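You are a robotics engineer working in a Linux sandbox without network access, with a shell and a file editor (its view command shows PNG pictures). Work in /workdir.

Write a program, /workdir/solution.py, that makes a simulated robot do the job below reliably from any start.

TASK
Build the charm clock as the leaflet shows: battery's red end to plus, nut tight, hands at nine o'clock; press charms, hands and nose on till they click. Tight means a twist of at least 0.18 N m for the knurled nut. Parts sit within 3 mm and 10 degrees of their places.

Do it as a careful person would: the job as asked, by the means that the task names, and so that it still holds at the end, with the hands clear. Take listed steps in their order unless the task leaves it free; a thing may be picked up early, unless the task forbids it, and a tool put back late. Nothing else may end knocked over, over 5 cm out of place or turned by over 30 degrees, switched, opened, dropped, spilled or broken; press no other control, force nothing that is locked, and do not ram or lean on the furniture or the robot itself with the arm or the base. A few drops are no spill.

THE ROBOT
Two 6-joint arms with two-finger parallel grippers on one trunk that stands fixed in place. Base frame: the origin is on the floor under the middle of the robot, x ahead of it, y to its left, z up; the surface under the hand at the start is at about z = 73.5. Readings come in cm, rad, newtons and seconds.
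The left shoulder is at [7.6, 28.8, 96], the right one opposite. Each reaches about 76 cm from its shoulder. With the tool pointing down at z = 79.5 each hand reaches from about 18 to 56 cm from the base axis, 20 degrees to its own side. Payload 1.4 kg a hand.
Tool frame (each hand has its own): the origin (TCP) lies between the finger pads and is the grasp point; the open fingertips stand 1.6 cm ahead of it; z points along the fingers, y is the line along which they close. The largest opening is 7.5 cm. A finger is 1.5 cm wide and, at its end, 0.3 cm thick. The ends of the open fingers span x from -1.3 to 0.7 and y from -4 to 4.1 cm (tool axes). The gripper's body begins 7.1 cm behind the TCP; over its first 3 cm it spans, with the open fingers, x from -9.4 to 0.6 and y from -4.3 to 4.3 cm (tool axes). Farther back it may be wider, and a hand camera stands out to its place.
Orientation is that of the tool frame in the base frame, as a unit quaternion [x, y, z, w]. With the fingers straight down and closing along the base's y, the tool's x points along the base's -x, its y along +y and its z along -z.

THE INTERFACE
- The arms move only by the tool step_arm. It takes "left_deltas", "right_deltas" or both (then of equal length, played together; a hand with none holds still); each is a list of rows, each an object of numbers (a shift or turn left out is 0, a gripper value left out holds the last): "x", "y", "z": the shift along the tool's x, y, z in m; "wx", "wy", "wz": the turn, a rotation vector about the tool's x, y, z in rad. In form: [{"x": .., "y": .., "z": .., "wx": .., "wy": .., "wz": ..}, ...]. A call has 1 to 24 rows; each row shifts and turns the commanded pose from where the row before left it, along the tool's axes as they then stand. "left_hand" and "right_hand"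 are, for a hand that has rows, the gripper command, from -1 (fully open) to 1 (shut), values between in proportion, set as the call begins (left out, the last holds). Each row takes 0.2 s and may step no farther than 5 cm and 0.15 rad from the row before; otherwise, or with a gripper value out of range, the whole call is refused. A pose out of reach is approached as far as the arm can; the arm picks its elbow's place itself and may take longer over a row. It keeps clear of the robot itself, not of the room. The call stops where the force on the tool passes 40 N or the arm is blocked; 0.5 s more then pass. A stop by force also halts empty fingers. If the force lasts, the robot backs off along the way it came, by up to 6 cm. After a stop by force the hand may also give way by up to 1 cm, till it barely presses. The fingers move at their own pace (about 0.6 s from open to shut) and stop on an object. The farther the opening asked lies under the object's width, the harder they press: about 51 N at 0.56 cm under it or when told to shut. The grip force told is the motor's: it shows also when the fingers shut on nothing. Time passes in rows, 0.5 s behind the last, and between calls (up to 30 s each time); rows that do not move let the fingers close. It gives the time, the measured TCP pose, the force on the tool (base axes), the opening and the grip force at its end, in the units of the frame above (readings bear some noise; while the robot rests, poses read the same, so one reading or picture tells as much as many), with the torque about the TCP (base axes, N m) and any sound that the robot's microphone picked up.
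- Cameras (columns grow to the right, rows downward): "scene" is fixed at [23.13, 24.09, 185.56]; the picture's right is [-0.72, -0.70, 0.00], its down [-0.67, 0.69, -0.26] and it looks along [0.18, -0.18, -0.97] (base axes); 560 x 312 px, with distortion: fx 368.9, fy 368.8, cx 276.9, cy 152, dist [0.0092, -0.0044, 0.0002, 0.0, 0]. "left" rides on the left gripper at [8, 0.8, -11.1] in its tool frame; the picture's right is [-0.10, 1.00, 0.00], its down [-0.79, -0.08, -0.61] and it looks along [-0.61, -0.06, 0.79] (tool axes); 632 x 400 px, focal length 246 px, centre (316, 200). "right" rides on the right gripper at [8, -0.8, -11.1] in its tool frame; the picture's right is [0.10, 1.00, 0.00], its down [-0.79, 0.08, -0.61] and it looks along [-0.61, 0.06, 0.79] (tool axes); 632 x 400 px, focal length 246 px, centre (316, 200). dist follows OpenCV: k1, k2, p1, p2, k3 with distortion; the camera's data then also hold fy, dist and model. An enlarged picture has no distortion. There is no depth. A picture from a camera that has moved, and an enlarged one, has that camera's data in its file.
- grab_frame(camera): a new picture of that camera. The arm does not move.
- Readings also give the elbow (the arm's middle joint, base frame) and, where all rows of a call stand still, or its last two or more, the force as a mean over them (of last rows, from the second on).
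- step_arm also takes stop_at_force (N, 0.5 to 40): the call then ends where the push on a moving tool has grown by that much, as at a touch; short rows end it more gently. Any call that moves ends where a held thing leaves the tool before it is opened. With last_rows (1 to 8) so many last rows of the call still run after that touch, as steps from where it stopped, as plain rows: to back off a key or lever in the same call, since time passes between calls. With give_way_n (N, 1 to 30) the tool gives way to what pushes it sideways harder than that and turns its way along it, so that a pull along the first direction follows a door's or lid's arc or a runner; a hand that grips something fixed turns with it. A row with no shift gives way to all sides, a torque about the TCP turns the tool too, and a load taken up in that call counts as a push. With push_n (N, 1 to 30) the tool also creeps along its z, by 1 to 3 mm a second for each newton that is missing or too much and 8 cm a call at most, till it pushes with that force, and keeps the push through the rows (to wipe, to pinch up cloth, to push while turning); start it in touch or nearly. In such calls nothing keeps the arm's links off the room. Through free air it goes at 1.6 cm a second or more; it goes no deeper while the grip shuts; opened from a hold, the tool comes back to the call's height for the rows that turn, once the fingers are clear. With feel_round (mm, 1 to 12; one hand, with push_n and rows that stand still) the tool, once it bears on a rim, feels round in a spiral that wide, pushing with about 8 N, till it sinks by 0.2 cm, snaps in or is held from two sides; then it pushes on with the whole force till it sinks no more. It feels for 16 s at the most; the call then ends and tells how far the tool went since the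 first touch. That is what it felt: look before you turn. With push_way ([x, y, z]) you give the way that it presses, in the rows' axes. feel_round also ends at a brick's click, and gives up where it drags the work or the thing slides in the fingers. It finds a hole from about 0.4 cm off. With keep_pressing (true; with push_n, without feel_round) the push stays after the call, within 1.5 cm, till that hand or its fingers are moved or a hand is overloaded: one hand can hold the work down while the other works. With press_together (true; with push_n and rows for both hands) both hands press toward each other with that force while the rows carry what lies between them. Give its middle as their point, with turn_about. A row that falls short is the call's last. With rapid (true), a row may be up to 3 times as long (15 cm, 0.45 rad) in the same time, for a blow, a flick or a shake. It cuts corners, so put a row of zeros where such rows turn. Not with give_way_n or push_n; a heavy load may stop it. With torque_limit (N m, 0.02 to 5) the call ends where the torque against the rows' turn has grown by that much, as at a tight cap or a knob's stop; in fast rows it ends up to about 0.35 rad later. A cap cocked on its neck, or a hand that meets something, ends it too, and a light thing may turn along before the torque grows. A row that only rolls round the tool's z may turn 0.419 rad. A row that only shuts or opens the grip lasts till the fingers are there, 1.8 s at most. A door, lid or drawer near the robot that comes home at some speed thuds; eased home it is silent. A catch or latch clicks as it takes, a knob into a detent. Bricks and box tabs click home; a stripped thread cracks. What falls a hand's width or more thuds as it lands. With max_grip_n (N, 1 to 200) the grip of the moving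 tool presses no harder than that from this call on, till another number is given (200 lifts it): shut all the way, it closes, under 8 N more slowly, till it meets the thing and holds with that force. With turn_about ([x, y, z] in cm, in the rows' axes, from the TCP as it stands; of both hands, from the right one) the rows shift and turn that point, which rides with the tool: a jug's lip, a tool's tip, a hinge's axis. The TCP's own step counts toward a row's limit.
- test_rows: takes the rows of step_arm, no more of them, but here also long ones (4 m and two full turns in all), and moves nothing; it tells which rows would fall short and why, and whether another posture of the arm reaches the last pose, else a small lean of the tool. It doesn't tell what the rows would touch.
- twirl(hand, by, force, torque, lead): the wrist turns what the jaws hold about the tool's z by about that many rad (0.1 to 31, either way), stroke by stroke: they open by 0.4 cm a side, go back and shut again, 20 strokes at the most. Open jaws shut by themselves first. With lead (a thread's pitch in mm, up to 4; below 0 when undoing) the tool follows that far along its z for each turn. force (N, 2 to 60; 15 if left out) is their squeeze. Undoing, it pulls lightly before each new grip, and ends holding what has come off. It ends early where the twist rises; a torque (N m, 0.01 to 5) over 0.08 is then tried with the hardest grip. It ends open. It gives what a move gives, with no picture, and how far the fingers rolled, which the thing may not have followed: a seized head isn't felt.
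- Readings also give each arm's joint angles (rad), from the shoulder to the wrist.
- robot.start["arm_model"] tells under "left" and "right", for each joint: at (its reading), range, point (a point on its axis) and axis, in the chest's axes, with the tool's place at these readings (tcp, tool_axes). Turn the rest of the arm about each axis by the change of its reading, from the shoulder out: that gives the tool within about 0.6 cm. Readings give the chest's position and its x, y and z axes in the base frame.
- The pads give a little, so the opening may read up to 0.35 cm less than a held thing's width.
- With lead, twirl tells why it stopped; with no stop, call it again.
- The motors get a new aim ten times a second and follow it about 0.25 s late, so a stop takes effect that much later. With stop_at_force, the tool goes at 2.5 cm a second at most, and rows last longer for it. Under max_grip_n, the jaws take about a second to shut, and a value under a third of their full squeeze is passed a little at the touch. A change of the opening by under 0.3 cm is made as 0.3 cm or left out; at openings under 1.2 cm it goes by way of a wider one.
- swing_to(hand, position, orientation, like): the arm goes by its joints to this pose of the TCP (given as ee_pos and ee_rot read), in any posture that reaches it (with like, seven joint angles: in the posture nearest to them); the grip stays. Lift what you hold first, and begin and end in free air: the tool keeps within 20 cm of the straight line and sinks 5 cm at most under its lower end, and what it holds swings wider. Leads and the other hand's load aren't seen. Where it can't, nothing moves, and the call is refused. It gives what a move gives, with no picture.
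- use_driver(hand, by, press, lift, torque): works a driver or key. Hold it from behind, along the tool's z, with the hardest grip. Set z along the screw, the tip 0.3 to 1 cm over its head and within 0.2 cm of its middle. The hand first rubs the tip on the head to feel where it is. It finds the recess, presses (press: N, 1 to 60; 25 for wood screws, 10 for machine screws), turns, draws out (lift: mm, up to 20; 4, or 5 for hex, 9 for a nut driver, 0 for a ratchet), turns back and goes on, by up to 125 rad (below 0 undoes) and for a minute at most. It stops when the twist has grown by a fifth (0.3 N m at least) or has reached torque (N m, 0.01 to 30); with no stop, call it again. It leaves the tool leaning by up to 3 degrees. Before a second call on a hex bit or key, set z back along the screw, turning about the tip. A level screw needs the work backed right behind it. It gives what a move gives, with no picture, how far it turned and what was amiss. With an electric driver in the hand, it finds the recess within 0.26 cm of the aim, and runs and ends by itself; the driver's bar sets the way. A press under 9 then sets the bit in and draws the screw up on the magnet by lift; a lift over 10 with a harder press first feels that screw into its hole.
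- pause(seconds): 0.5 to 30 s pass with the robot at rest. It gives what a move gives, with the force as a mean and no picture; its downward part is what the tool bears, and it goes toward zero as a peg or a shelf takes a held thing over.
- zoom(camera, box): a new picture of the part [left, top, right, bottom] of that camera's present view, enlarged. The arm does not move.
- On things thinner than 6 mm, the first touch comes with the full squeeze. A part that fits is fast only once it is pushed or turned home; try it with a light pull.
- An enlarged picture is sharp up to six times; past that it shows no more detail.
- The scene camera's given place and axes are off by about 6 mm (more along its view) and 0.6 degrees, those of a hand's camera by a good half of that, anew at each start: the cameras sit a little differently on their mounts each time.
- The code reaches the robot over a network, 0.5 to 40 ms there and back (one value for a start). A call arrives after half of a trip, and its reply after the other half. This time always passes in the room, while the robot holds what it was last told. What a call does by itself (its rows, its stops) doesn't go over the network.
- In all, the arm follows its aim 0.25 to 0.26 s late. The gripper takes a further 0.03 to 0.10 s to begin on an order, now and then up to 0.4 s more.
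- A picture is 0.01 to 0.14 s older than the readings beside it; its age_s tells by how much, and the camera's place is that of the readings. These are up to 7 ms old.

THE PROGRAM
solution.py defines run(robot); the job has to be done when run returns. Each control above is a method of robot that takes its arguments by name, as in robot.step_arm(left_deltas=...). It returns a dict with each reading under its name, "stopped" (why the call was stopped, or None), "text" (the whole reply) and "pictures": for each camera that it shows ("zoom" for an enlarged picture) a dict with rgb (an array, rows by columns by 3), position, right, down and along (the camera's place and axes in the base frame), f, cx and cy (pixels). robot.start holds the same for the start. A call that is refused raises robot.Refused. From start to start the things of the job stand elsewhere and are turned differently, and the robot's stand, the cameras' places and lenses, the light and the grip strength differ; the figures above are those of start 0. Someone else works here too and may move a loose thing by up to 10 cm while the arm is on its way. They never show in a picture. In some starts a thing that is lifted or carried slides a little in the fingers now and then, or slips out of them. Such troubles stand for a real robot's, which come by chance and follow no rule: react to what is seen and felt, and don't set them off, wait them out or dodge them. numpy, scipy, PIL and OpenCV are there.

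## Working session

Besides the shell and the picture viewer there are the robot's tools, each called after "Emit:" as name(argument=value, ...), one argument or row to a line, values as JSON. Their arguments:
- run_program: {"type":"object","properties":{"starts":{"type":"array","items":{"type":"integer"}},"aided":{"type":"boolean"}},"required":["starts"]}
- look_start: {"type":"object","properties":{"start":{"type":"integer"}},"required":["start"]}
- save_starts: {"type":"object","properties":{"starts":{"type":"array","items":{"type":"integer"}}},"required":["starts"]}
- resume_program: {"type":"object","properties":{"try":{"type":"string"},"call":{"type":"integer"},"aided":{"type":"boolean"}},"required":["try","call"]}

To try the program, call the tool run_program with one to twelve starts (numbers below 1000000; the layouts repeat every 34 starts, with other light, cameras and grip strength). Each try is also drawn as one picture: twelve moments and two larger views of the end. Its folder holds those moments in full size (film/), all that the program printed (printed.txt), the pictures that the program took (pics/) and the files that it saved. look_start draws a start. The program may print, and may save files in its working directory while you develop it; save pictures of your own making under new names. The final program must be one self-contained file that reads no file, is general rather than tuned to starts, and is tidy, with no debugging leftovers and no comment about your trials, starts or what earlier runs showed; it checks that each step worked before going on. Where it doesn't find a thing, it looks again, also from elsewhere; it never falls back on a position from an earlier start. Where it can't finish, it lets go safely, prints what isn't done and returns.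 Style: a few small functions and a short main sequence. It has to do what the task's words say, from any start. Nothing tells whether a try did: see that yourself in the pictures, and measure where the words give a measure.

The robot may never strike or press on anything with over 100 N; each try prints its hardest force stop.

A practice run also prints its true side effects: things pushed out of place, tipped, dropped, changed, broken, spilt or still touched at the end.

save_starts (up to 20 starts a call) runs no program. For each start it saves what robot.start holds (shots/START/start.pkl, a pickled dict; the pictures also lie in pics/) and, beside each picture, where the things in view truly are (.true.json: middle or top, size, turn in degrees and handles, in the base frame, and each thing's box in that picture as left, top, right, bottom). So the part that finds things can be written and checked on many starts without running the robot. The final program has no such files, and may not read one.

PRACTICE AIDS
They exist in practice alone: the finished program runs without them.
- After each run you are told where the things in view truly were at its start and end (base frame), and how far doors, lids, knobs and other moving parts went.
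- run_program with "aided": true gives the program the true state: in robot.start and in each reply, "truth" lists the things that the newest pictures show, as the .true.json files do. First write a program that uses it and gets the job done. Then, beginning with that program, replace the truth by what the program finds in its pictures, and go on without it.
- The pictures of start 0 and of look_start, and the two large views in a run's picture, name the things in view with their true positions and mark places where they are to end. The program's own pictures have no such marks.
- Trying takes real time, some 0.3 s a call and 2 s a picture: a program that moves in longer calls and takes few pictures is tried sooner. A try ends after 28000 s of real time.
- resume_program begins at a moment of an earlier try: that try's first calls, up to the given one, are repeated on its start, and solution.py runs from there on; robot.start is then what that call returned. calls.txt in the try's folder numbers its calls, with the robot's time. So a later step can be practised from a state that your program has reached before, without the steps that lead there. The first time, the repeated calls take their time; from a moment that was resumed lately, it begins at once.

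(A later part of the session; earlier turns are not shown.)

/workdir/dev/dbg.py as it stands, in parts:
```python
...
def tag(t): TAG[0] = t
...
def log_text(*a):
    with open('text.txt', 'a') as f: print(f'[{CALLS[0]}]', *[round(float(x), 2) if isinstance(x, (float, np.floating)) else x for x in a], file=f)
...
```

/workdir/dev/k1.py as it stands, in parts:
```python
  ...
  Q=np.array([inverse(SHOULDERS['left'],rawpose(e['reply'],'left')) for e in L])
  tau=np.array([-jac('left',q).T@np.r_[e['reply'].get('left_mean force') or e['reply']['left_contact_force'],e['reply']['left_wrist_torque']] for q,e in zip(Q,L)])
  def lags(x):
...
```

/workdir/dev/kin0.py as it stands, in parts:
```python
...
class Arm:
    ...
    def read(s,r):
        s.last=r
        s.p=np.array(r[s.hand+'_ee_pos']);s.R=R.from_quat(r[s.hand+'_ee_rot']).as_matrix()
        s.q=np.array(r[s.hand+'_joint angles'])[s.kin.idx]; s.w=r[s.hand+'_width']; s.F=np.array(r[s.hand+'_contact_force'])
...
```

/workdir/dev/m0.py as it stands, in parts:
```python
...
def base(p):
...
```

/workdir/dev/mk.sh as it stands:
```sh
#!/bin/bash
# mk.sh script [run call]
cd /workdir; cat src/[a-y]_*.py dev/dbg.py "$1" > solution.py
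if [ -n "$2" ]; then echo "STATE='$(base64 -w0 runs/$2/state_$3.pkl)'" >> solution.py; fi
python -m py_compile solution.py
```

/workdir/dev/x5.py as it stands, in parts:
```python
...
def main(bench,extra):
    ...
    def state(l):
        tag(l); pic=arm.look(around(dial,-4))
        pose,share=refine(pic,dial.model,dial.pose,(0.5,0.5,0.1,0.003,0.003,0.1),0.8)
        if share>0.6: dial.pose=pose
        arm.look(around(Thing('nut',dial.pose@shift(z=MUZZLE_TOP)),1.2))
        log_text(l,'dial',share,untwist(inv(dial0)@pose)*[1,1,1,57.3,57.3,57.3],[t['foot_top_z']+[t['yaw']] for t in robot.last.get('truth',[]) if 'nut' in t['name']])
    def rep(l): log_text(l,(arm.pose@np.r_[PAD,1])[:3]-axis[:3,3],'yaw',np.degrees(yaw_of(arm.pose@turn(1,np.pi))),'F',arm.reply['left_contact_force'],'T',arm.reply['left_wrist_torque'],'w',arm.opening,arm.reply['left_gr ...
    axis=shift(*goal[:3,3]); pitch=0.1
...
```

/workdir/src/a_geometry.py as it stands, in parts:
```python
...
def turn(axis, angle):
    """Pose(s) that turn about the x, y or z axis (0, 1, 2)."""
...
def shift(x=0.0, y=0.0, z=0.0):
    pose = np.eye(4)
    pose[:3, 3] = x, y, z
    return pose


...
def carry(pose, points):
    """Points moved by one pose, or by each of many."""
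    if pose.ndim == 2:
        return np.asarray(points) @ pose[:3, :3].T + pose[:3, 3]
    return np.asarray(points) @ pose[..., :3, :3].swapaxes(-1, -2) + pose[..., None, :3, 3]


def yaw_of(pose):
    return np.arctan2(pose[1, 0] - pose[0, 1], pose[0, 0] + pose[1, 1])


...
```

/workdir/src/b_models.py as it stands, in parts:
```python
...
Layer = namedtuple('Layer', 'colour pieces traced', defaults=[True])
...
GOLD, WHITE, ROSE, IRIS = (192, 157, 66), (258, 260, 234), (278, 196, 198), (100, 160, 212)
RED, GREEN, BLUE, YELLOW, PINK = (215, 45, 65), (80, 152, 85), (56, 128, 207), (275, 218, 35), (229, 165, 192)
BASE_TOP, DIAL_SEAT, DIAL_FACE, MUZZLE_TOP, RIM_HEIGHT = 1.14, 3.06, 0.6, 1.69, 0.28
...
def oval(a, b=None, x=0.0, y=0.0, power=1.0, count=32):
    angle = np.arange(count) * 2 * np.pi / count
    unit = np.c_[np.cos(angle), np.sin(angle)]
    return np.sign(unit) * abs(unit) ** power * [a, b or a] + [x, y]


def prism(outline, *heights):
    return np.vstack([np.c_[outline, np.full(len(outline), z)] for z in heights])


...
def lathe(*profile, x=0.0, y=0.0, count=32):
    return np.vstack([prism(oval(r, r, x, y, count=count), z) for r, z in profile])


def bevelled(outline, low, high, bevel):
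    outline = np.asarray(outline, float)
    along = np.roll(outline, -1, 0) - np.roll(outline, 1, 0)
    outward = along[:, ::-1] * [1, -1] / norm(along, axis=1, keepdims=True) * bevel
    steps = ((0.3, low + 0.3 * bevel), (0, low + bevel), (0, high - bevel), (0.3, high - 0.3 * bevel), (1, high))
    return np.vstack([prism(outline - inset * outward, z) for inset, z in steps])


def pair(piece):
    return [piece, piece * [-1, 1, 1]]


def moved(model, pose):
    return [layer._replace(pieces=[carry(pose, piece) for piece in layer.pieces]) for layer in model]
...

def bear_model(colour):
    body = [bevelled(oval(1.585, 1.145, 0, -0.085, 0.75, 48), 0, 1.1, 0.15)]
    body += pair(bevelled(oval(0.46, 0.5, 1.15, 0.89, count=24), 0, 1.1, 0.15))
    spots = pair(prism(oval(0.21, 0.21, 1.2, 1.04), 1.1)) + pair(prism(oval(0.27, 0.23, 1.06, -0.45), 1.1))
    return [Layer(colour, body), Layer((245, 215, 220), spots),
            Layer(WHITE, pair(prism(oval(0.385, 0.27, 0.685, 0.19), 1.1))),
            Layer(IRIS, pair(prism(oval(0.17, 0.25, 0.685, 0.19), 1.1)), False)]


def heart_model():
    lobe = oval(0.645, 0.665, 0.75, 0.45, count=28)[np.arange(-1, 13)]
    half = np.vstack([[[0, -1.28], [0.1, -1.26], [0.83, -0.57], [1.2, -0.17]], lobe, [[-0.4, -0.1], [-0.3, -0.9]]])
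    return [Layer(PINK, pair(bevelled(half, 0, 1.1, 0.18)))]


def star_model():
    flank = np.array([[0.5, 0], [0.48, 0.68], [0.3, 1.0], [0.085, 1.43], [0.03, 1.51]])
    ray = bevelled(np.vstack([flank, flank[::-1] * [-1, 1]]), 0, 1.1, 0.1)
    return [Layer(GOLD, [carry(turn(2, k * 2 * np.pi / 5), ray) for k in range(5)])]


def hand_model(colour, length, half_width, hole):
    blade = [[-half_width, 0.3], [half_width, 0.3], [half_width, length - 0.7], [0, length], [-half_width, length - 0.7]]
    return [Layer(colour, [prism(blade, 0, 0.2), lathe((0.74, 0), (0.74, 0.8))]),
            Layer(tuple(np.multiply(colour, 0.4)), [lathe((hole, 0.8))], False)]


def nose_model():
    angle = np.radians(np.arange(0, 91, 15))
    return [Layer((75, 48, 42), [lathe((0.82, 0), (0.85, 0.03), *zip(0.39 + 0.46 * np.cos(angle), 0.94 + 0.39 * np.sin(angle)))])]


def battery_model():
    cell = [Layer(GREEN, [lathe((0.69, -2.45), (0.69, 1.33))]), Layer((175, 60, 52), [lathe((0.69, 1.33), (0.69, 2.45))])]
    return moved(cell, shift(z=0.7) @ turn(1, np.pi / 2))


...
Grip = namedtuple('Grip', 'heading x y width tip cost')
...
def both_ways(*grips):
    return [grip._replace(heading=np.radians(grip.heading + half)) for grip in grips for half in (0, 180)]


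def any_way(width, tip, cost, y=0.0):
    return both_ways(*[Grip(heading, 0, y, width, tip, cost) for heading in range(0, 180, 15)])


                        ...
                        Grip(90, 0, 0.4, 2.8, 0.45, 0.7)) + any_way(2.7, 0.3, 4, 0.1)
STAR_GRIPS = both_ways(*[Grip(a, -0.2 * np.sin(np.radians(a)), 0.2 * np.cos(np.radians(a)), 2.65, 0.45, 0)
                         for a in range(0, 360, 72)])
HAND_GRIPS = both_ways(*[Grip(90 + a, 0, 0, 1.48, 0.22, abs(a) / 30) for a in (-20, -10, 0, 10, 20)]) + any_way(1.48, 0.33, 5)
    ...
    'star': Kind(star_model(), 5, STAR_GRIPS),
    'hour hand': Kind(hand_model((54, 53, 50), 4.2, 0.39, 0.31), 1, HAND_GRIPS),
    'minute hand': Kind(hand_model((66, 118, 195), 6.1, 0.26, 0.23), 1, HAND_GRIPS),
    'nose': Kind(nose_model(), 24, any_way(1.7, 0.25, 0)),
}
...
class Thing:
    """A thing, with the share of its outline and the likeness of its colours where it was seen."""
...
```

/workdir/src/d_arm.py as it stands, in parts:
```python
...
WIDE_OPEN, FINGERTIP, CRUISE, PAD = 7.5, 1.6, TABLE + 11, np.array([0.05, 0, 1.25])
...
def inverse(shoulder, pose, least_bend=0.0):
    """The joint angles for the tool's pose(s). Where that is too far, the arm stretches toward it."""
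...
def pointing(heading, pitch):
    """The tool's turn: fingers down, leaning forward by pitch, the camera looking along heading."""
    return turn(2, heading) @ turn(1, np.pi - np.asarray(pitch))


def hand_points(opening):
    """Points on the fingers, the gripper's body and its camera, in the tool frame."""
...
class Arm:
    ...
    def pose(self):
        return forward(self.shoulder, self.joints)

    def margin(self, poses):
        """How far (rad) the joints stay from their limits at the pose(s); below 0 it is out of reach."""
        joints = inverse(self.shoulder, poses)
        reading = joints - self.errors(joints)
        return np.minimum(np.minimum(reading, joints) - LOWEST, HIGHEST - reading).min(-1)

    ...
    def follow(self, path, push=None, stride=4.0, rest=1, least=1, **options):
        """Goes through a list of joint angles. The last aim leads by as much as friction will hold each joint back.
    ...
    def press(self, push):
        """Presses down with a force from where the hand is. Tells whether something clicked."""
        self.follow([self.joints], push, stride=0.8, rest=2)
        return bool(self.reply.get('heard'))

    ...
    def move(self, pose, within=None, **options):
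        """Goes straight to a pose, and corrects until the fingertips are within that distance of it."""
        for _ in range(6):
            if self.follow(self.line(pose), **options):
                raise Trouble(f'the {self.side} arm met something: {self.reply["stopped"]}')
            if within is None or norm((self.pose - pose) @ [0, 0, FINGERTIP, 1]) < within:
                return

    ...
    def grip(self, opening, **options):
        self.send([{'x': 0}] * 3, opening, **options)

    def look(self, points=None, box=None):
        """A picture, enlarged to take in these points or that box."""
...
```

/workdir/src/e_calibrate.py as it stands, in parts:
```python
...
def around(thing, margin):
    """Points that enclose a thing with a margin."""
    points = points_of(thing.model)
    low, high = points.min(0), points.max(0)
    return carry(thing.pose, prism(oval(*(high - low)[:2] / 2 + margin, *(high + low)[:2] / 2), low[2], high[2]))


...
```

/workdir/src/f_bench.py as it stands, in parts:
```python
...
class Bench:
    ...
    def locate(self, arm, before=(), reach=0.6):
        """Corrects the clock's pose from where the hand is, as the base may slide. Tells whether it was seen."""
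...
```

View /tmp/a.png

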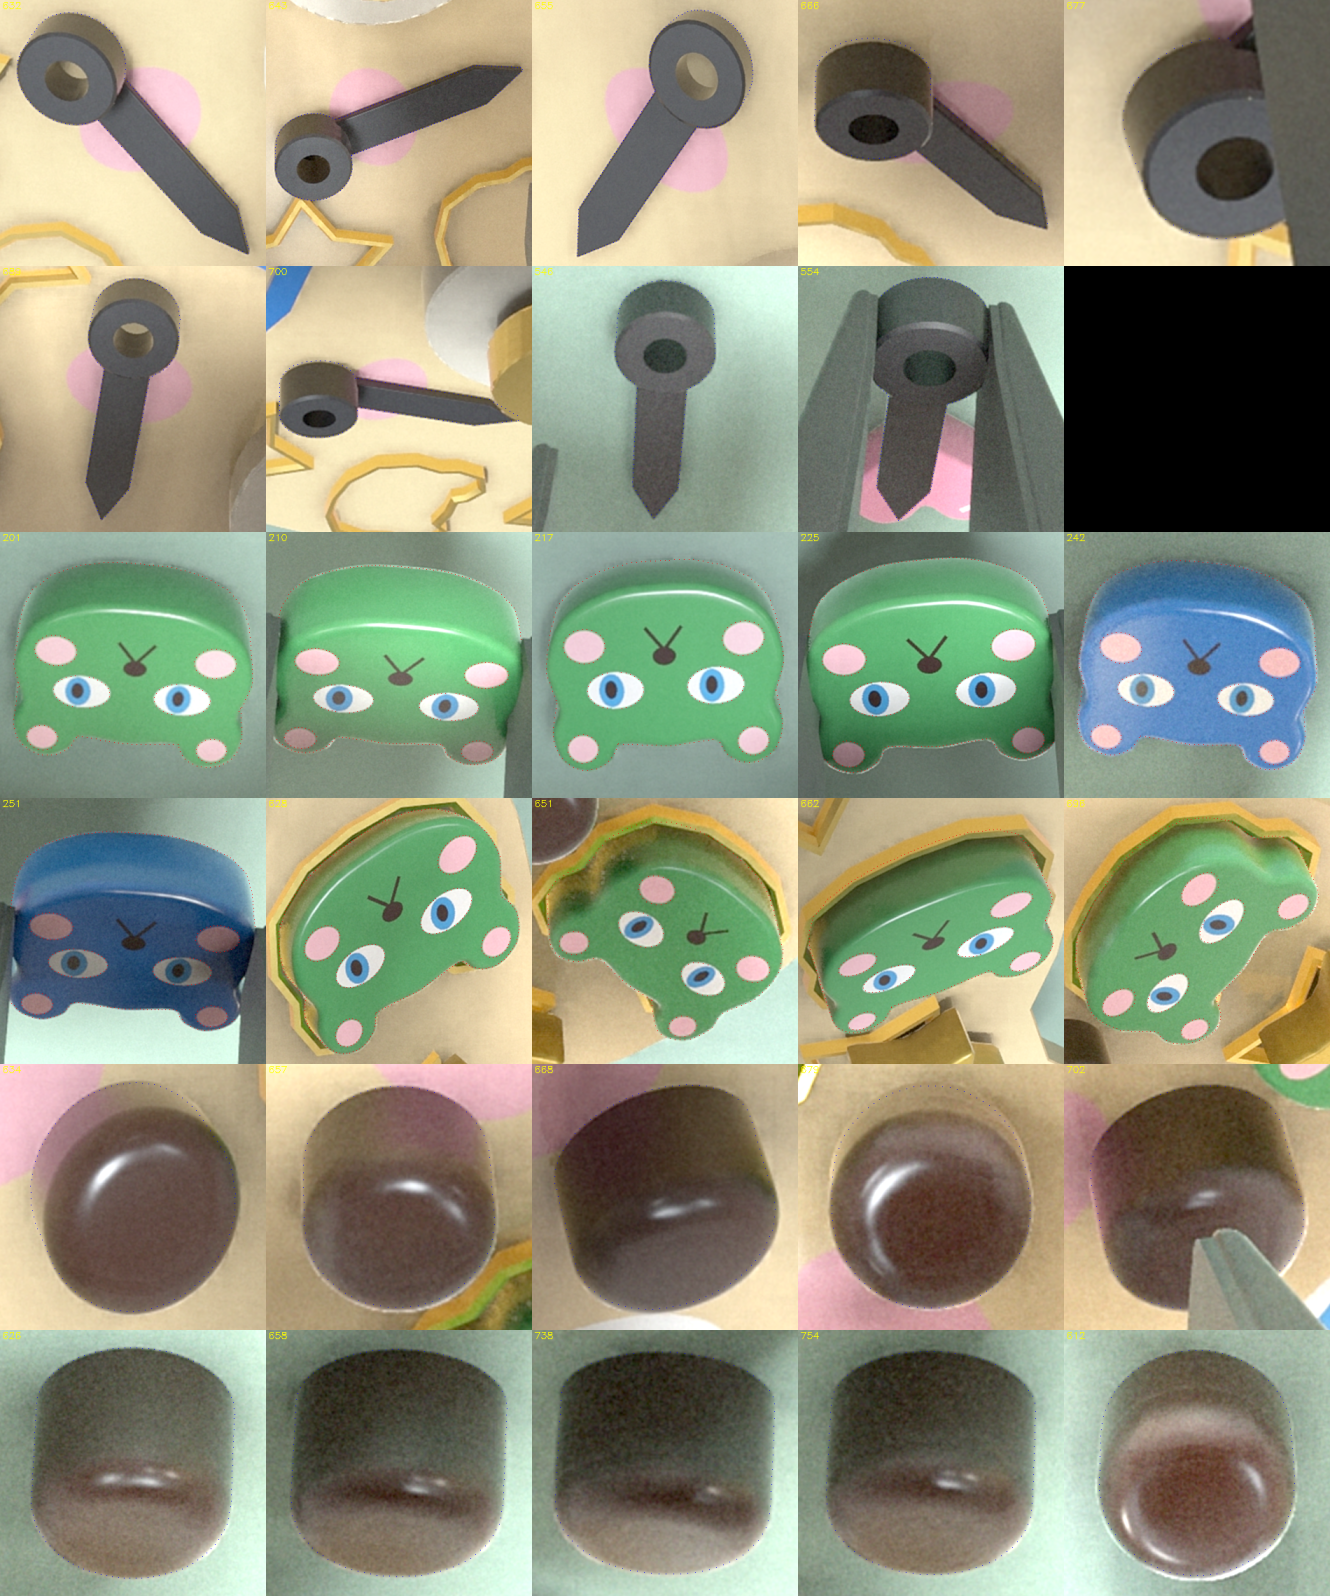

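```bash
cd /workdir; python - <<'E'
import re
s=open('src/b_models.py').read()
a=s.index('def bevelled'); b=s.index('def pair')
s=s[:a]+'''def bevelled(outline, low, high, bevel):
    outline = np.asarray(outline, float)
    along = np.roll(outline, -1, 0) - np.roll(outline, 1, 0)
    outward = along[:, ::-1] * [1, -1] / norm(along, axis=1, keepdims=True) * bevel
    return np.vstack([prism(outline - (1 - np.cos(a)) * outward, low + bevel * (1 - np.sin(a)), high - bevel * (1 - np.sin(a)))
                      for a in np.radians([0, 25, 50, 90])])


def mirrored(half):
    return np.vstack([half, np.multiply(half[::-1], [-1, 1])])


'''+s[b:]
a=s.index('def bear_model'); b=s.index('def battery_model')
s=s[:a]+'''def bear_model(colour):
    head = mirrored([[0.02, -1.22], [0.42, -1.21], [0.84, -1.12], [1.2, -0.94], [1.46, -0.69], [1.57, -0.39],
                     [1.615, -0.08], [1.56, 0.21], [1.46, 0.52], [1.23, 0.79], [0.87, 0.98], [0.42, 1.04], [0.02, 1.07]])
    top = 1.11
    body = [bevelled(head, 0, top, 0.125)] + pair(bevelled(oval(0.46, 0.52, 1.153, 0.868, count=24), 0, top, 0.125))
    spots = pair(prism(oval(0.217, 0.217, 1.197, 1.012), top)) + pair(prism(oval(0.28, 0.237, 1.062, -0.46), top))
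    return [Layer(colour, body), Layer((245, 215, 220), spots),
            Layer(WHITE, pair(prism(oval(0.386, 0.266, 0.686, 0.175), top))),
            Layer(IRIS, pair(prism(oval(0.17, 0.25, 0.686, 0.175), top)), False)]


def heart_model():
    half = [[-0.03, -1.27], [0.09, -1.26], [0.31, -1.12], [0.64, -0.78], [0.96, -0.47], [1.19, -0.2], [1.32, 0.04],
            [1.4, 0.325], [1.38, 0.64], [1.21, 0.91], [0.95, 1.1], [0.625, 1.105], [0.355, 0.98], [0.145, 0.83],
            [0.045, 0.6], [-0.4, -0.1], [-0.3, -0.9]]
    return [Layer(PINK, pair(bevelled(half, 0, 1.11, 0.125)))]


def star_model():
    flanks = [[0.45, 0], [0.405, 0.8], [0.126, 1.38], [0.044, 1.472], [0.01, 1.502]], [[0.5, 0], [0.589, 0.6], [0.317, 0.95]]
    rays = [bevelled(mirrored(flank), 0, 1.085, 0.1) for flank in flanks]
    return [Layer(GOLD, [carry(turn(2, k * 2 * np.pi / 5), ray) for k in range(5) for ray in rays])]


def hand_model(colour, length, half_width, hole):
    blade = mirrored([[half_width, 0.3], [half_width, length - 0.77], [0.001, length]])
    return [Layer(colour, [prism(blade, 0.035, 0.18), lathe((0.742, 0), (0.742, 0.8))]),
            Layer(tuple(np.multiply(colour, 0.4)), [lathe((hole, 0.8))], False)]


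def nose_model():
    angle = np.radians(np.arange(0, 91, 15))
    return [Layer((75, 48, 42), [lathe((0.87, 0), *zip(0.41 + 0.46 * np.cos(angle), 0.915 + 0.39 * np.sin(angle)))])]


'''+s[b:]
s=s.replace('''both_ways(*[Grip(a, -0.2 * np.sin(np.radians(a)), 0.2 * np.cos(np.radians(a)), 2.65, 0.45, 0)
                         for a in range(0, 360, 72)])''','''both_ways(*[Grip(90 + a, -0.46 * np.sin(np.radians(a)), 0.46 * np.cos(np.radians(a)), 2.85, 0.45, 0)
                         for a in range(0, 360, 72)])''')
s=s.replace("(54, 53, 50), 4.2, 0.39, 0.31","(54, 53, 50), 4.19, 0.395, 0.31").replace("(66, 118, 195), 6.1, 0.26, 0.23","(66, 118, 195), 6.15, 0.274, 0.23")
s=s.replace("any_way(1.7, 0.25, 0)","any_way(1.74, 0.25, 0)")
open('src/b_models.py','w').write(s)
E
cat > dev/x10.py <<'E'
def nut_tool(heading,pitch,tip=0.25):
    tool=pointing(heading,pitch)
    return shift(*-carry(tool,PAD)[:2],tip-carry(tool,hand_points(0))[:,2].min())@tool
def main(bench,extra):
    arm=bench.arms[0]; robot=arm.robot
    bench.fitted=[t for t in bench.fitted if t.name!='nut']
    def truth(l):
        tag(l); arm.look(around(Thing('nut',bench.base.pose@shift(z=4.75)),1.2))
        log_text(l,[(t['name'][:8],t['foot_top_z'],t['yaw']) for t in robot.last.get('truth',[]) if 'nut' in t['name'] or 'dial' in t['name']])
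    def rep(l): log_text(l,(arm.pose@np.r_[PAD,1])[:3]-axis[:3,3],'yaw',np.degrees(yaw_of(arm.pose@turn(1,np.pi))),'F',arm.reply['left_contact_force'],'T',arm.reply['left_wrist_torque'],'w',arm.opening,arm.reply['left_grip_force'],'lag',arm.lag*1000,arm.reply.get('heard'))
    arm.grip(4.2); arm.lag=np.zeros(6); pitch=0.1
    arm.move(shift(z=2)@arm.pose)
    for k in range(4):
        axis=shift(*carry(bench.base.pose,[0,0,DIAL_SEAT+MUZZLE_TOP]))
        H=np.radians(np.arange(180,-180,-7.0))
        H=H[arm.margin(np.array([axis@nut_tool(h,pitch) for h in H]))>0.05]
        h=yaw_of(arm.pose@turn(1,np.pi))
        arm.follow([inverse(arm.shoulder,shift(z=1.5)@axis@nut_tool(a,pitch)) for a in H[::-1] if a>h]+[inverse(arm.shoulder,shift(z=1.5)@axis@nut_tool(H[0],pitch))])
        bench.locate(arm,reach=1.5); truth('open')
        axis=shift(*carry(bench.base.pose,[0,0,DIAL_SEAT+MUZZLE_TOP]))
        arm.move(axis@nut_tool(H[0],pitch),least=3)
        arm.grip(0,max_grip_n=20); rep('gripped')
        arm.press(8); rep('pressed')
        up=shift(z=(arm.pose-axis@nut_tool(H[0],pitch))[2,3])
        tight=0
        for i,a in enumerate(H[1:]):
            stopped=arm.follow([inverse(arm.shoulder,shift(z=(arm.pose-axis@nut_tool(H[i],pitch))[2,3])@axis@nut_tool(a,pitch))],8,least=3,rest=2); rep('turn')
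            big=abs(arm.reply['left_wrist_torque'][2])>0.2
            if big or i%5==0: truth('t')
            tight+=big
            if tight>5: break
        arm.press(0); arm.grip(4.2); rep('open'); truth('end')
        if tight: break
E
dev/mk.sh dev/x10.py 018_start2 330
```

```text
(no output)
```

Emit:
resume_program(
  try="018_start2",
  call=330,
  aided=true,
)

```text
start 2: the program ran to its end; ended at 935 s after 99 calls; force stops 0; side effects: none; picture: runs/024_start2/film.png
truly, at the start (base frame, cm): bear face dial middle [37.5, 33.0, 74.3], turned 82.0 degrees; clock battery middle [60.6, 19.0, 74.2], turned -11.0 degrees; knurled nut middle [64.6, -6.8, 73.9], turned -180.0 degrees; red bear charm middle [41.1, -27.7, 74.0], turned 65.0 degrees; pink heart charm middle [30.1, -0.5, 74.0], turned -112.0 degrees; gold star charm middle [45.1, -21.8, 74.0], turned 161.0 degrees; yellow bear charm middle [35.8, -40.2, 74.0], turned 141.0 degrees; gold star charm middle [42.0, -38.7, 74.0], turned 84.0 degrees; pink heart charm middle [55.1, -26.3, 74.0], turned -85.0 degrees; blue bear charm middle [33.2, -11.7, 74.0], turned 18.0 degrees; pink heart charm middle [38.9, -20.2, 74.0], turned -99.0 degrees; gold star charm middle [28.9, -25.9, 74.0], turned 68.0 degrees; green bear charm middle [52.7, -12.2, 74.0], turned -88.0 degrees; gold star charm middle [51.8, -36.5, 74.0], turned -98.0 degrees; pink heart charm middle [38.5, -9.2, 74.0], turned -123.0 degrees; hour hand middle [52.4, -21.5, 73.9], turned 176.0 degrees
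truly, at the end (base frame, cm): bear face dial middle [47.1, 3.4, 77.4], turned -99.0 degrees; knurled nut middle [47.1, 3.4, 78.7], turned 49.0 degrees; red bear charm middle [41.1, -27.7, 74.0], turned 65.0 degrees; pink heart charm middle [30.1, -0.5, 74.0], turned -112.0 degrees; yellow bear charm middle [35.8, -40.2, 74.0], turned 141.0 degrees; gold star charm middle [42.0, -38.7, 74.0], turned 84.0 degrees; pink heart charm middle [55.1, -26.3, 74.0], turned -85.0 degrees; blue bear charm middle [33.2, -11.7, 74.0], turned 18.0 degrees; pink heart charm middle [38.9, -20.2, 74.0], turned -99.0 degrees; gold star charm middle [28.9, -25.9, 74.0], turned 68.0 degrees; green bear charm middle [52.7, -12.2, 74.0], turned -88.0 degrees; gold star charm middle [51.8, -36.5, 74.0], turned -98.0 degrees; pink heart charm middle [38.5, -9.2, 74.0], turned -123.0 degrees; hour hand middle [52.4, -21.5, 73.9], turned 176.0 degrees; minute hand middle [62.4, -29.4, 73.9], turned -109.0 degrees; nose cap middle [64.1, -13.5, 74.2], turned 155.0 degrees
```

```bash
cd /workdir; cut -c1-210 runs/024_start2/text.txt | sed -e 's/  */ /g' | head -100
```

```text
[334] clock 0.86 [ 0. 0.38 0.01 0.02 -0.15 -0.47] z 0.01
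[335] open [('bear fac', [76.6, 78.3], -90.0), ('knurled ', [78.3, 79.2], 72.0), ('minute h', [73.5, 74.3], -109.0)]
[337] gripped [-0.01 -0.07 0.61] yaw 75.26 F [-0.2, 0.2, 1.4] T [0.02, -0.05, -0.03] w 2.41 17.4 lag [ 9.5 10.8 9.33 -6. -6.72 3.74] None
[338] pressed [-0.14 0. 0.4 ] yaw 75.18 F [-0.3, -0.8, 7.8] T [0.06, 0.04, -0.09] w 2.41 17.0 lag [ 9.5 7.05 7.56 -4.59 -6.72 4.83] None
[339] turn [-0.13 0.03 0.3 ] yaw 69.1 F [-1.2, 0.9, 7.1] T [-0.02, 0.03, 0.15] w 2.41 17.2 lag [ 11.32 7.66 -4.19 -14.18 7.45 -26.45] None
[340] t [('bear fac', [76.6, 78.3], -90.0), ('knurled ', [78.3, 79.2], 72.0), ('minute h', [73.5, 74.3], -109.0)]
[341] turn [-0.11 0.04 0.2 ] yaw 62.27 F [-2.2, -0.4, 5.6] T [0.01, -0.04, 0.15] w 2.45 19.6 lag [ 11.87 9.3 -7.64 -10.75 9.56 -28.56] None
[342] turn [-0.09 0.1 0.16] yaw 55.2 F [-2.3, -0.2, 7.7] T [0.02, 0.01, 0.14] w 2.48 20.5 lag [ 10.4 12.32 -10.31 -14.8 10.32 -25.99] None
[343] turn [-0.04 0.08 0.18] yaw 47.95 F [-0.7, 1.2, 6.7] T [-0.03, 0.04, 0.12] w 2.52 21.9 lag [ -7.79 9.81 1.48 -28.35 1.84 -22.19] None
[344] turn [0. 0.09 0.18] yaw 40.88 F [-1.0, 2.0, 7.9] T [-0.14, -0.04, 0.08] w 2.48 21.0 lag [ -9.51 6.52 2.66 -17.7 -10.13 -20.89] None
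[345] turn [0.17 0.13 0.19] yaw 33.34 F [-1.2, 2.4, 8.3] T [-0.05, -0.04, 0.07] w 2.45 18.8 lag [-13.29 6.67 3.23 -24.53 -15.16 -9.14] None
[346] t [('bear fac', [76.6, 78.3], -90.0), ('knurled ', [78.3, 79.2], 64.0), ('minute h', [73.5, 74.3], -109.0)]
[347] turn [0.24 0.09 0.2 ] yaw 27.0 F [-0.3, 1.4, 9.5] T [0.0, 0.02, 0.13] w 2.41 15.6 lag [-15.98 8.12 1.01 -28.02 -24.62 -21.44] None
[348] turn [0.28 0.11 0.18] yaw 20.4 F [-0.2, 2.6, 7.5] T [-0.11, 0.02, 0.2] w 2.41 17.0 lag [-17.88 10.26 -3.65 -26.54 -20.79 -28.95] None
[349] turn [0.38 0.06 0.18] yaw 13.07 F [0.3, 2.6, 8.1] T [-0.11, 0.04, 0.18] w 2.45 19.0 lag [-17.86 9.47 -0.5 -22.15 -26.07 -24.71] None
[350] turn [0.48 0.03 0.2 ] yaw 6.14 F [0.2, 1.2, 6.9] T [-0.13, 0.05, 0.15] w 2.48 20.2 lag [-17.4 3.63 10.89 3.58 -29.63 -26.12] None
[351] turn [ 0.65 -0.08 0.25] yaw -1.8 F [1.4, 1.7, 6.9] T [-0.05, 0.05, 0.08] w 2.38 16.9 lag [-17.88 -5.78 11.86 16.34 -23.7 -8.54] None
[352] t [('bear fac', [76.6, 78.3], -90.0), ('knurled ', [78.3, 79.2], 58.0), ('minute h', [73.5, 74.3], -109.0)]
[353] turn [ 0.76 -0.21 0.21] yaw -8.47 F [0.5, 1.6, 6.3] T [-0.07, 0.05, 0.13] w 2.35 16.9 lag [-16.77 2.89 11.01 20.17 -26.8 -15.77] None
[354] >> stopped in row 5 (left hand): the held thing left the tool; the commanded pose is now the measured one
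[354] turn [ 1.74 -0.49 0.45] yaw -16.1 F [0.3, 0.7, 1.1] T [0.03, -0.01, 0.03] w 0.0 31.8 lag [0. 0. 0. 0. 0. 0.] None
[355] >> stopped in row 1 (left hand): the held thing left the tool; the commanded pose is now the measured one
[355] turn [ 1.67 -0.48 0.38] yaw -17.23 F [-1.6, 1.2, 0.7] T [0.03, -0.03, 0.04] w 0.0 31.7 lag [0. 0. 0. 0. 0. 0.] None
[356] turn [ 1.41 -0.61 0.24] yaw -29.73 F [0.1, 0.7, 5.3] T [0.03, 0.02, 0.03] w 0.0 32.0 lag [ -9.65 8.8 -3.35 64.77 -14.4 -7.38] None
[357] turn [ 1.36 -0.73 0.25] yaw -37.16 F [1.7, -0.4, 6.7] T [0.05, 0.01, 0.02] w 0.0 31.9 lag [-10.1 3.22 10.36 62.14 -15.54 -3.3 ] None
[358] t [('bear fac', [76.6, 78.3], -90.0), ('knurled ', [78.3, 79.2], 58.0), ('minute h', [73.5, 74.3], -109.0)]
[359] turn [ 1.33 -0.81 0.3 ] yaw -44.62 F [4.1, -1.4, 5.3] T [0.0, -0.05, 0.02] w 0.0 32.4 lag [ -8.9 -9.12 11.71 65.77 -14.22 2.57] None
[360] turn [ 1.3 -0.87 0.28] yaw -51.52 F [3.5, -1.7, 7.1] T [0.05, 0.01, -0.01] w 0.0 31.5 lag [ -7.1 -4.57 4.73 74.45 -13.47 -0.23] None
[361] turn [ 1.22 -0.91 0.25] yaw -58.61 F [3.7, 0.0, 7.2] T [0.02, 0.0, 0.01] w 0.0 31.8 lag [ -4.77 5.87 2.45 67.66 -11.04 0.28] None
[362] turn [ 1.19 -0.97 0.29] yaw -65.5 F [2.7, -1.7, 6.2] T [0.07, 0.03, 0.02] w 0.0 31.7 lag [ -4.09 -11.01 9.34 62.07 -12.78 -1.81] None
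[363] turn [ 1.14 -1.01 0.28] yaw -72.43 F [3.5, -1.8, 7.1] T [0.03, 0.05, 0.02] w 0.0 31.9 lag [-5.22 -8.16 4.88 70.19 -8.47 -2.59] None
[364] t [('bear fac', [76.6, 78.3], -90.0), ('knurled ', [78.3, 79.2], 58.0), ('minute h', [73.5, 74.3], -109.0)]
[365] turn [ 1.09 -1.03 0.27] yaw -79.64 F [3.3, -2.1, 7.3] T [0.02, 0.0, 0.01] w 0.0 32.3 lag [ -4.56 -11.38 7.93 61.78 -3.9 0.34] None
[366] turn [ 1.02 -1.08 0.27] yaw -86.8 F [3.6, -1.4, 6.0] T [0.02, -0.02, 0.02] w 0.0 32.0 lag [ -3.66 -11.1 5.79 62.12 1.36 1.89] None
[367] turn [ 0.98 -1.05 0.27] yaw -93.46 F [2.3, -2.3, 7.0] T [-0.02, 0.01, 0.01] w 0.0 31.4 lag [ -0.81 -16.18 14.99 52.72 8.96 -3.89] None
[368] turn [ 0.94 -0.94 0.3 ] yaw -100.69 F [2.5, -2.6, 6.4] T [0.02, -0.01, 0.03] w 0.0 31.1 lag [ 1.32 -14.41 3.19 58.89 15.09 1.18] None
[369] turn [ 0.95 -0.84 0.27] yaw -107.62 F [3.4, -2.2, 5.6] T [0.01, -0.02, 0.01] w 0.0 31.4 lag [ 1.11 -14.29 3.25 58.02 21.51 1.91] None
[370] t [('bear fac', [76.6, 78.3], -90.0), ('knurled ', [78.3, 79.2], 58.0), ('minute h', [73.5, 74.3], -109.0)]
[371] turn [ 0.82 -0.91 0.26] yaw -114.64 F [2.5, -1.8, 6.4] T [0.0, 0.0, 0.0] w 0.0 32.3 lag [ 0.3 -17.88 10.65 48.59 24.24 -1.64] None
[372] turn [ 0.8 -0.84 0.26] yaw -121.72 F [2.1, -3.2, 6.8] T [0.0, 0.02, 0.01] w 0.0 32.2 lag [ 10.37 -20.93 9.19 47.49 25.85 0.93] None
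[373] turn [ 0.78 -0.84 0.27] yaw -128.9 F [3.0, -3.0, 5.6] T [0.01, 0.02, -0.01] w 0.0 31.6 lag [ 14.46 -21.29 4.72 50.34 29.72 4.28] None
[374] turn [ 0.74 -0.87 0.28] yaw -135.88 F [1.6, -3.9, 3.8] T [0.04, 0.01, 0.02] w 0.0 32.1 lag [ 19.14 -16.07 -6.68 61.42 35.07 3.05] None
[375] turn [ 0.75 -0.88 0.28] yaw -142.66 F [1.2, -3.9, 5.1] T [0.02, 0.0, 0.04] w 0.0 31.9 lag [ 23.15 -14.76 0.41 55.65 42.3 0.14] None
[376] t [('bear fac', [76.6, 78.3], -90.0), ('knurled ', [78.3, 79.2], 58.0), ('minute h', [73.5, 74.3], -109.0)]
[378] open [ 1.55 -1.22 0.83] yaw -143.29 F [0.1, -3.2, -1.0] T [-0.07, -0.07, 0.03] w 4.11 0.0 lag [ 22.09 -11.46 1.61 52.13 38.19 8.35] None
[379] end [('bear fac', [76.6, 78.3], -89.0), ('knurled ', [78.3, 79.2], 59.0), ('minute h', [73.5, 74.3], -109.0)]
[383] clock 0.08 [-0.33 -0.08 0.04 -0.01 0.09 0.89] z 0.05
[384] open [('bear fac', [76.6, 78.3], -88.0), ('knurled ', [78.3, 79.2], 60.0), ('minute h', [73.5, 74.3], -109.0)]
[386] gripped [-2.65 1. 0.62] yaw 74.53 F [-2.0, 2.3, 4.4] T [0.1, -0.05, 0.07] w 0.31 19.6 lag [-6.04 18.24 6.28 -6. -6.5 3.06] None
[387] pressed [-2.7 1.03 0.44] yaw 74.37 F [-3.6, 1.9, 10.9] T [0.18, -0.07, 0.06] w 0.31 20.0 lag [-6.04 10.82 11.39 -7.79 -6.5 5.51] None
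[388] turn [-2.92 1.19 0.45] yaw 66.63 F [-7.1, 2.2, 11.9] T [0.26, -0.1, 0.16] w 0.31 20.1 lag [ 13.99 7.48 -4.65 -124.72 13.5 5.6 ] None
[389] t [('bear fac', [76.6, 78.3], -88.0), ('knurled ', [78.3, 79.2], 60.0), ('minute h', [73.5, 74.3], -109.0)]
[390] turn [-3.14 1.32 0.48] yaw 59.81 F [-9.9, 1.3, 10.1] T [0.26, -0.18, 0.14] w 0.31 19.8 lag [ 21.75 7.31 -7.67 -132.17 22.51 2.28] None
[391] turn [-3.34 1.57 0.52] yaw 52.88 F [-9.5, 0.6, 10.9] T [0.25, -0.22, 0.14] w 0.31 18.9 lag [ 25.29 4.1 -4.91 -145.51 35.7 5. ] None
[392] turn [-3.52 1.76 0.55] yaw 45.79 F [-9.4, -0.1, 11.7] T [0.21, -0.16, 0.17] w 0.31 19.8 lag [ 25.75 3.7 -8.02 -151.17 51.87 9. ] None
[393] turn [-3.61 2.09 0.57] yaw 38.53 F [-6.6, 1.3, 11.4] T [0.1, -0.19, 0.15] w 0.31 19.6 lag [ 0.29 1.81 -5.18 -163.21 41.07 5.57] None
[394] turn [-3.9 2.09 0.64] yaw 31.36 F [-9.2, 2.8, 9.2] T [0.11, -0.23, 0.2] w 0.31 19.3 lag [ 10.29 -7.15 -8.4 -168.73 -2.01 12.29] None
[395] t [('bear fac', [76.6, 78.3], -88.0), ('knurled ', [78.3, 79.2], 60.0), ('minute h', [73.5, 74.3], -109.0)]
[396] turn [-3.99 2.3 0.75] yaw 24.93 F [-6.9, 1.8, 9.6] T [0.12, -0.22, 0.17] w 0.31 19.4 lag [ 10.18 -13.15 -16.41 -170.05 0.66 6.01] None
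[397] turn [-4.12 2.54 0.72] yaw 17.88 F [-8.7, 4.9, 9.9] T [0.01, -0.22, 0.21] w 0.31 19.3 lag [ -8.1 -1.22 -16.16 -176.65 -5.28 7.95] None
[398] t [('bear fac', [76.6, 78.3], -88.0), ('knurled ', [78.3, 79.2], 60.0), ('minute h', [73.5, 74.3], -109.0)]
[399] turn [-4.12 2.76 0.81] yaw 11.15 F [-8.0, 4.8, 6.7] T [0.04, -0.12, 0.17] w 0.31 18.6 lag [ -10.63 -14.82 -24.74 -175.56 -13.38 3.9 ] None
[400] turn [-4.18 3. 0.78] yaw 4.25 F [-7.5, 4.9, 10.1] T [-0.03, -0.17, 0.14] w 0.31 19.1 lag [ -13.78 -4.82 -10.72 -192.83 -20.72 2.61] None
[401] turn [-3.87 3.02 0.85] yaw -2.65 F [-5.5, 5.8, 8.2] T [0.01, -0.14, 0.14] w 0.31 20.0 lag [ -17.83 -18.97 -19.75 -177.28 -26.82 2.96] None
[402] t [('bear fac', [76.6, 78.3], -88.0), ('knurled ', [78.3, 79.2], 60.0), ('minute h', [73.5, 74.3], -109.0)]
[403] turn [-3.39 2.97 0.84] yaw -9.67 F [-6.1, 5.6, 6.7] T [-0.03, -0.1, 0.12] w 0.31 19.7 lag [ -21.94 -24.15 -24.97 -155.66 -36.19 4.69] None
[404] turn [-2.04 2.03 0.72] yaw -16.41 F [-4.4, 4.6, 4.4] T [-0.06, -0.01, 0.13] w 0.31 19.0 lag [-23.21 -24.12 -23.61 -94.45 -38.6 -0.04] None
[405] turn [-1.96 2.28 0.62] yaw -23.26 F [-5.3, 7.4, 8.5] T [-0.08, -0.18, 0.1] w 0.31 18.9 lag [ -26.27 6.01 -15.38 -104.24 -47.47 -0.33] None
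[406] turn [-1.77 2.44 0.71] yaw -30.22 F [-5.3, 7.3, 6.0] T [-0.02, -0.06, 0.1] w 0.31 18.2 lag [ -29.7 -17.27 -17.34 -112.26 -58.95 -0.07] None
[407] turn [-0.99 1.74 0.68] yaw -37.43 F [-3.2, 7.1, 4.3] T [-0.05, -0.05, 0.06] w 0.31 18.1 lag [-28.15 -23.6 -19.41 -71.39 -61.71 0.14] None
[408] t [('bear fac', [76.6, 78.3], -93.0), ('knurled ', [78.3, 79.2], 56.0), ('minute h', [73.5, 74.3], -109.0)]
[409] turn [-0.78 1.89 0.64] yaw -44.14 F [-0.8, 2.9, 7.7] T [-0.15, -0.05, 0.02] w 0.31 19.8 lag [-29.58 -30.41 5.23 -67.9 -67.5 -1.42] None
[410] turn [-0.61 2. 0.66] yaw -50.36 F [-1.8, 5.3, 5.4] T [-0.1, -0.02, 0.06] w 0.31 18.9 lag [-34.27 -33.03 -0.17 -60.17 -71.8 -11.42] None
[411] turn [-0.33 2.02 0.7 ] yaw -57.44 F [-1.8, 6.5, 4.3] T [-0.12, 0.04, 0.1] w 0.31 18.5 lag [-39.44 -37.12 -3.01 -54.63 -79.07 -9.12] None
[412] turn [-0.08 2.07 0.71] yaw -64.59 F [1.4, 5.0, 5.2] T [-0.12, 0.03, 0.05] w 0.31 18.9 lag [-44.66 -32.69 -14.33 -32.16 -87.89 -5.98] None
[413] turn [0.29 0.38 0.64] yaw -73.15 F [-0.4, 5.0, 3.4] T [0.18, 0.12, 0.02] w 0.31 19.6 lag [-28.45 -35. -20.58 1.5 -76.53 -0.32] None
[414] t [('bear fac', [76.6, 78.3], -99.0), ('knurled ', [78.3, 79.2], 50.0), ('minute h', [73.5, 74.3], -109.0)]
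[415] turn [0.43 0.48 0.58] yaw -77.38 F [0.9, -0.9, 5.2] T [0.28, 0.24, 0.14] w 0.31 18.3 lag [ 1.16 -32.12 -5.5 24.72 -30.93 -27.75] None
[416] turn [0.7 0.49 0.57] yaw -84.65 F [1.3, 0.4, 5.1] T [-0.07, 0.01, 0.05] w 0.31 18.8 lag [-17.45 -32.04 2.66 24.02 -26.25 -18.93] None
[417] turn [0.98 0.44 0.56] yaw -92.37 F [1.4, 2.0, 4.6] T [-0.18, 0.04, 0.02] w 0.31 18.7 lag [-27.76 -31.33 0.16 35.37 -34.16 -7.73] None
[418] turn [1.25 0.37 0.58] yaw -99.29 F [1.8, 3.0, 5.6] T [-0.17, 0.1, 0.0] w 0.31 18.0 lag [-35.41 -36.38 10.36 36.8 -47.25 -11.72] None
[419] turn [1.51 0.24 0.63] yaw -106.66 F [2.8, 3.4, 3.3] T [-0.16, 0.02, 0.03] w 0.31 18.5 lag [-40.53 -33.94 -4.15 61.23 -55.96 -8.23] None
[420] t [('bear fac', [76.6, 78.3], -99.0), ('knurled ', [78.3, 79.2], 49.0), ('minute h', [73.5, 74.3], -109.0)]
[421] turn [1.78 0.09 0.65] yaw -113.84 F [3.7, 3.1, 3.4] T [-0.12, 0.13, 0.08] w 0.31 19.0 lag [-42.99 -33.45 -4.65 75.09 -65.33 -7.96] None
[422] turn [ 2. -0.05 0.66] yaw -120.76 F [4.6, 3.6, 3.4] T [-0.07, 0.12, 0.07] w 0.31 18.9 lag [-43.7 -41.13 9.04 72.83 -70.93 -11.46] None
[423] turn [ 2.16 -0.21 0.58] yaw -127.69 F [3.4, 3.9, 5.7] T [-0.14, 0.15, -0.01] w 0.31 17.8 lag [-41.91 -28.28 23.89 69.51 -73.14 -14.51] None
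[424] turn [ 2.31 -0.35 0.52] yaw -134.25 F [1.8, -0.4, 6.6] T [-0.03, 0.11, 0.01] w 0.31 18.8 lag [ -1.94 -25.87 22.93 78.23 -42.83 -12.83] None
[425] turn [ 2.4 -0.66 0.55] yaw -141.77 F [2.7, 0.7, 6.4] T [-0.08, 0.19, 0.05] w 0.31 20.1 lag [-14.75 -21.5 18.06 90.55 -35.52 -5.68] None
[426] t [('bear fac', [76.6, 78.3], -99.0), ('knurled ', [78.3, 79.2], 49.0), ('minute h', [73.5, 74.3], -109.0)]
[428] open [ 1.79 -0.77 0.46] yaw -142.12 F [1.5, -0.2, -1.0] T [0.04, 0.01, 0.02] w 4.22 0.1 lag [-15.05 -14.25 12.18 99.42 -36.71 -5.37] None
[429] end [('bear fac', [76.6, 78.3], -99.0), ('knurled ', [78.3, 79.2], 49.0), ('minute h', [73.5, 74.3], -109.0)]
```

```bash
cd /workdir; python - <<'E'
s=open('dev/x10.py').read()
s=s.replace("arm.grip(0,max_grip_n=20)","arm.grip(0,max_grip_n=200)").replace("for k in range(4):","for k in range(1):")
s=s.replace("big=abs(arm.reply['left_wrist_torque'][2])>0.2\n            if big or i%5==0: truth('t')\n            tight+=big\n            if tight>5: break","truth('t')\n            if stopped or arm.reply.get('heard') or i>15 or norm((arm.pose@np.r_[PAD,1])[:2]-axis[:2,3])>0.6: break")
s=s.replace("-carry(tool,PAD)[:2]","-carry(tool,PAD-[0.15,0,0])[:2]")
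s=s.replace("(t['name'][:8],t['foot_top_z'],t['yaw']) for t in robot.last.get('truth',[]) if 'nut' in t['name'] or","(t['name'][:8],t['yaw']) for t in robot.last.get('truth',[]) if 'knurled' in t['name'] or")
s=s.replace("arm.lag*1000","(arm.lag*1000).round()")
open('dev/x10.py','w').write(s)
E
dev/mk.sh dev/x10.py 018_start2 330
```

```text
(no output)
```

Emit:
resume_program(
  try="018_start2",
  call=330,
  aided=true,
)

```text
start 2: the program ran to its end; ended at 840 s after 45 calls; force stops 0; side effects: none; picture: runs/025_start2/film.png
truly, at the start (base frame, cm): bear face dial middle [37.5, 33.0, 74.3], turned 82.0 degrees; clock battery middle [60.6, 19.0, 74.2], turned -11.0 degrees; knurled nut middle [64.6, -6.8, 73.9], turned -180.0 degrees; red bear charm middle [41.1, -27.7, 74.0], turned 65.0 degrees; pink heart charm middle [30.1, -0.5, 74.0], turned -112.0 degrees; gold star charm middle [45.1, -21.8, 74.0], turned 161.0 degrees; yellow bear charm middle [35.8, -40.2, 74.0], turned 141.0 degrees; gold star charm middle [42.0, -38.7, 74.0], turned 84.0 degrees; pink heart charm middle [55.1, -26.3, 74.0], turned -85.0 degrees; blue bear charm middle [33.2, -11.7, 74.0], turned 18.0 degrees; pink heart charm middle [38.9, -20.2, 74.0], turned -99.0 degrees; gold star charm middle [28.9, -25.9, 74.0], turned 68.0 degrees; green bear charm middle [52.7, -12.2, 74.0], turned -88.0 degrees; gold star charm middle [51.8, -36.5, 74.0], turned -98.0 degrees; pink heart charm middle [38.5, -9.2, 74.0], turned -123.0 degrees; hour hand middle [52.4, -21.5, 73.9], turned 176.0 degrees
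truly, at the end (base frame, cm): bear face dial middle [46.2, 5.0, 77.4], turned -92.0 degrees; knurled nut middle [46.2, 5.1, 78.7], turned 30.0 degrees; red bear charm middle [41.1, -27.7, 74.0], turned 65.0 degrees; pink heart charm middle [30.1, -0.5, 74.0], turned -112.0 degrees; yellow bear charm middle [35.8, -40.2, 74.0], turned 141.0 degrees; gold star charm middle [42.0, -38.7, 74.0], turned 84.0 degrees; pink heart charm middle [55.1, -26.3, 74.0], turned -85.0 degrees; blue bear charm middle [33.2, -11.7, 74.0], turned 18.0 degrees; pink heart charm middle [38.9, -20.2, 74.0], turned -99.0 degrees; gold star charm middle [28.9, -25.9, 74.0], turned 68.0 degrees; green bear charm middle [52.7, -12.2, 74.0], turned -88.0 degrees; gold star charm middle [51.8, -36.5, 74.0], turned -98.0 degrees; hour hand middle [52.4, -21.5, 73.9], turned 176.0 degrees; minute hand middle [62.4, -29.4, 73.9], turned -109.0 degrees; nose cap middle [64.1, -13.5, 74.2], turned 155.0 degrees; clock back middle [46.2, 5.1, 77.7], turned -92.0 degrees
```

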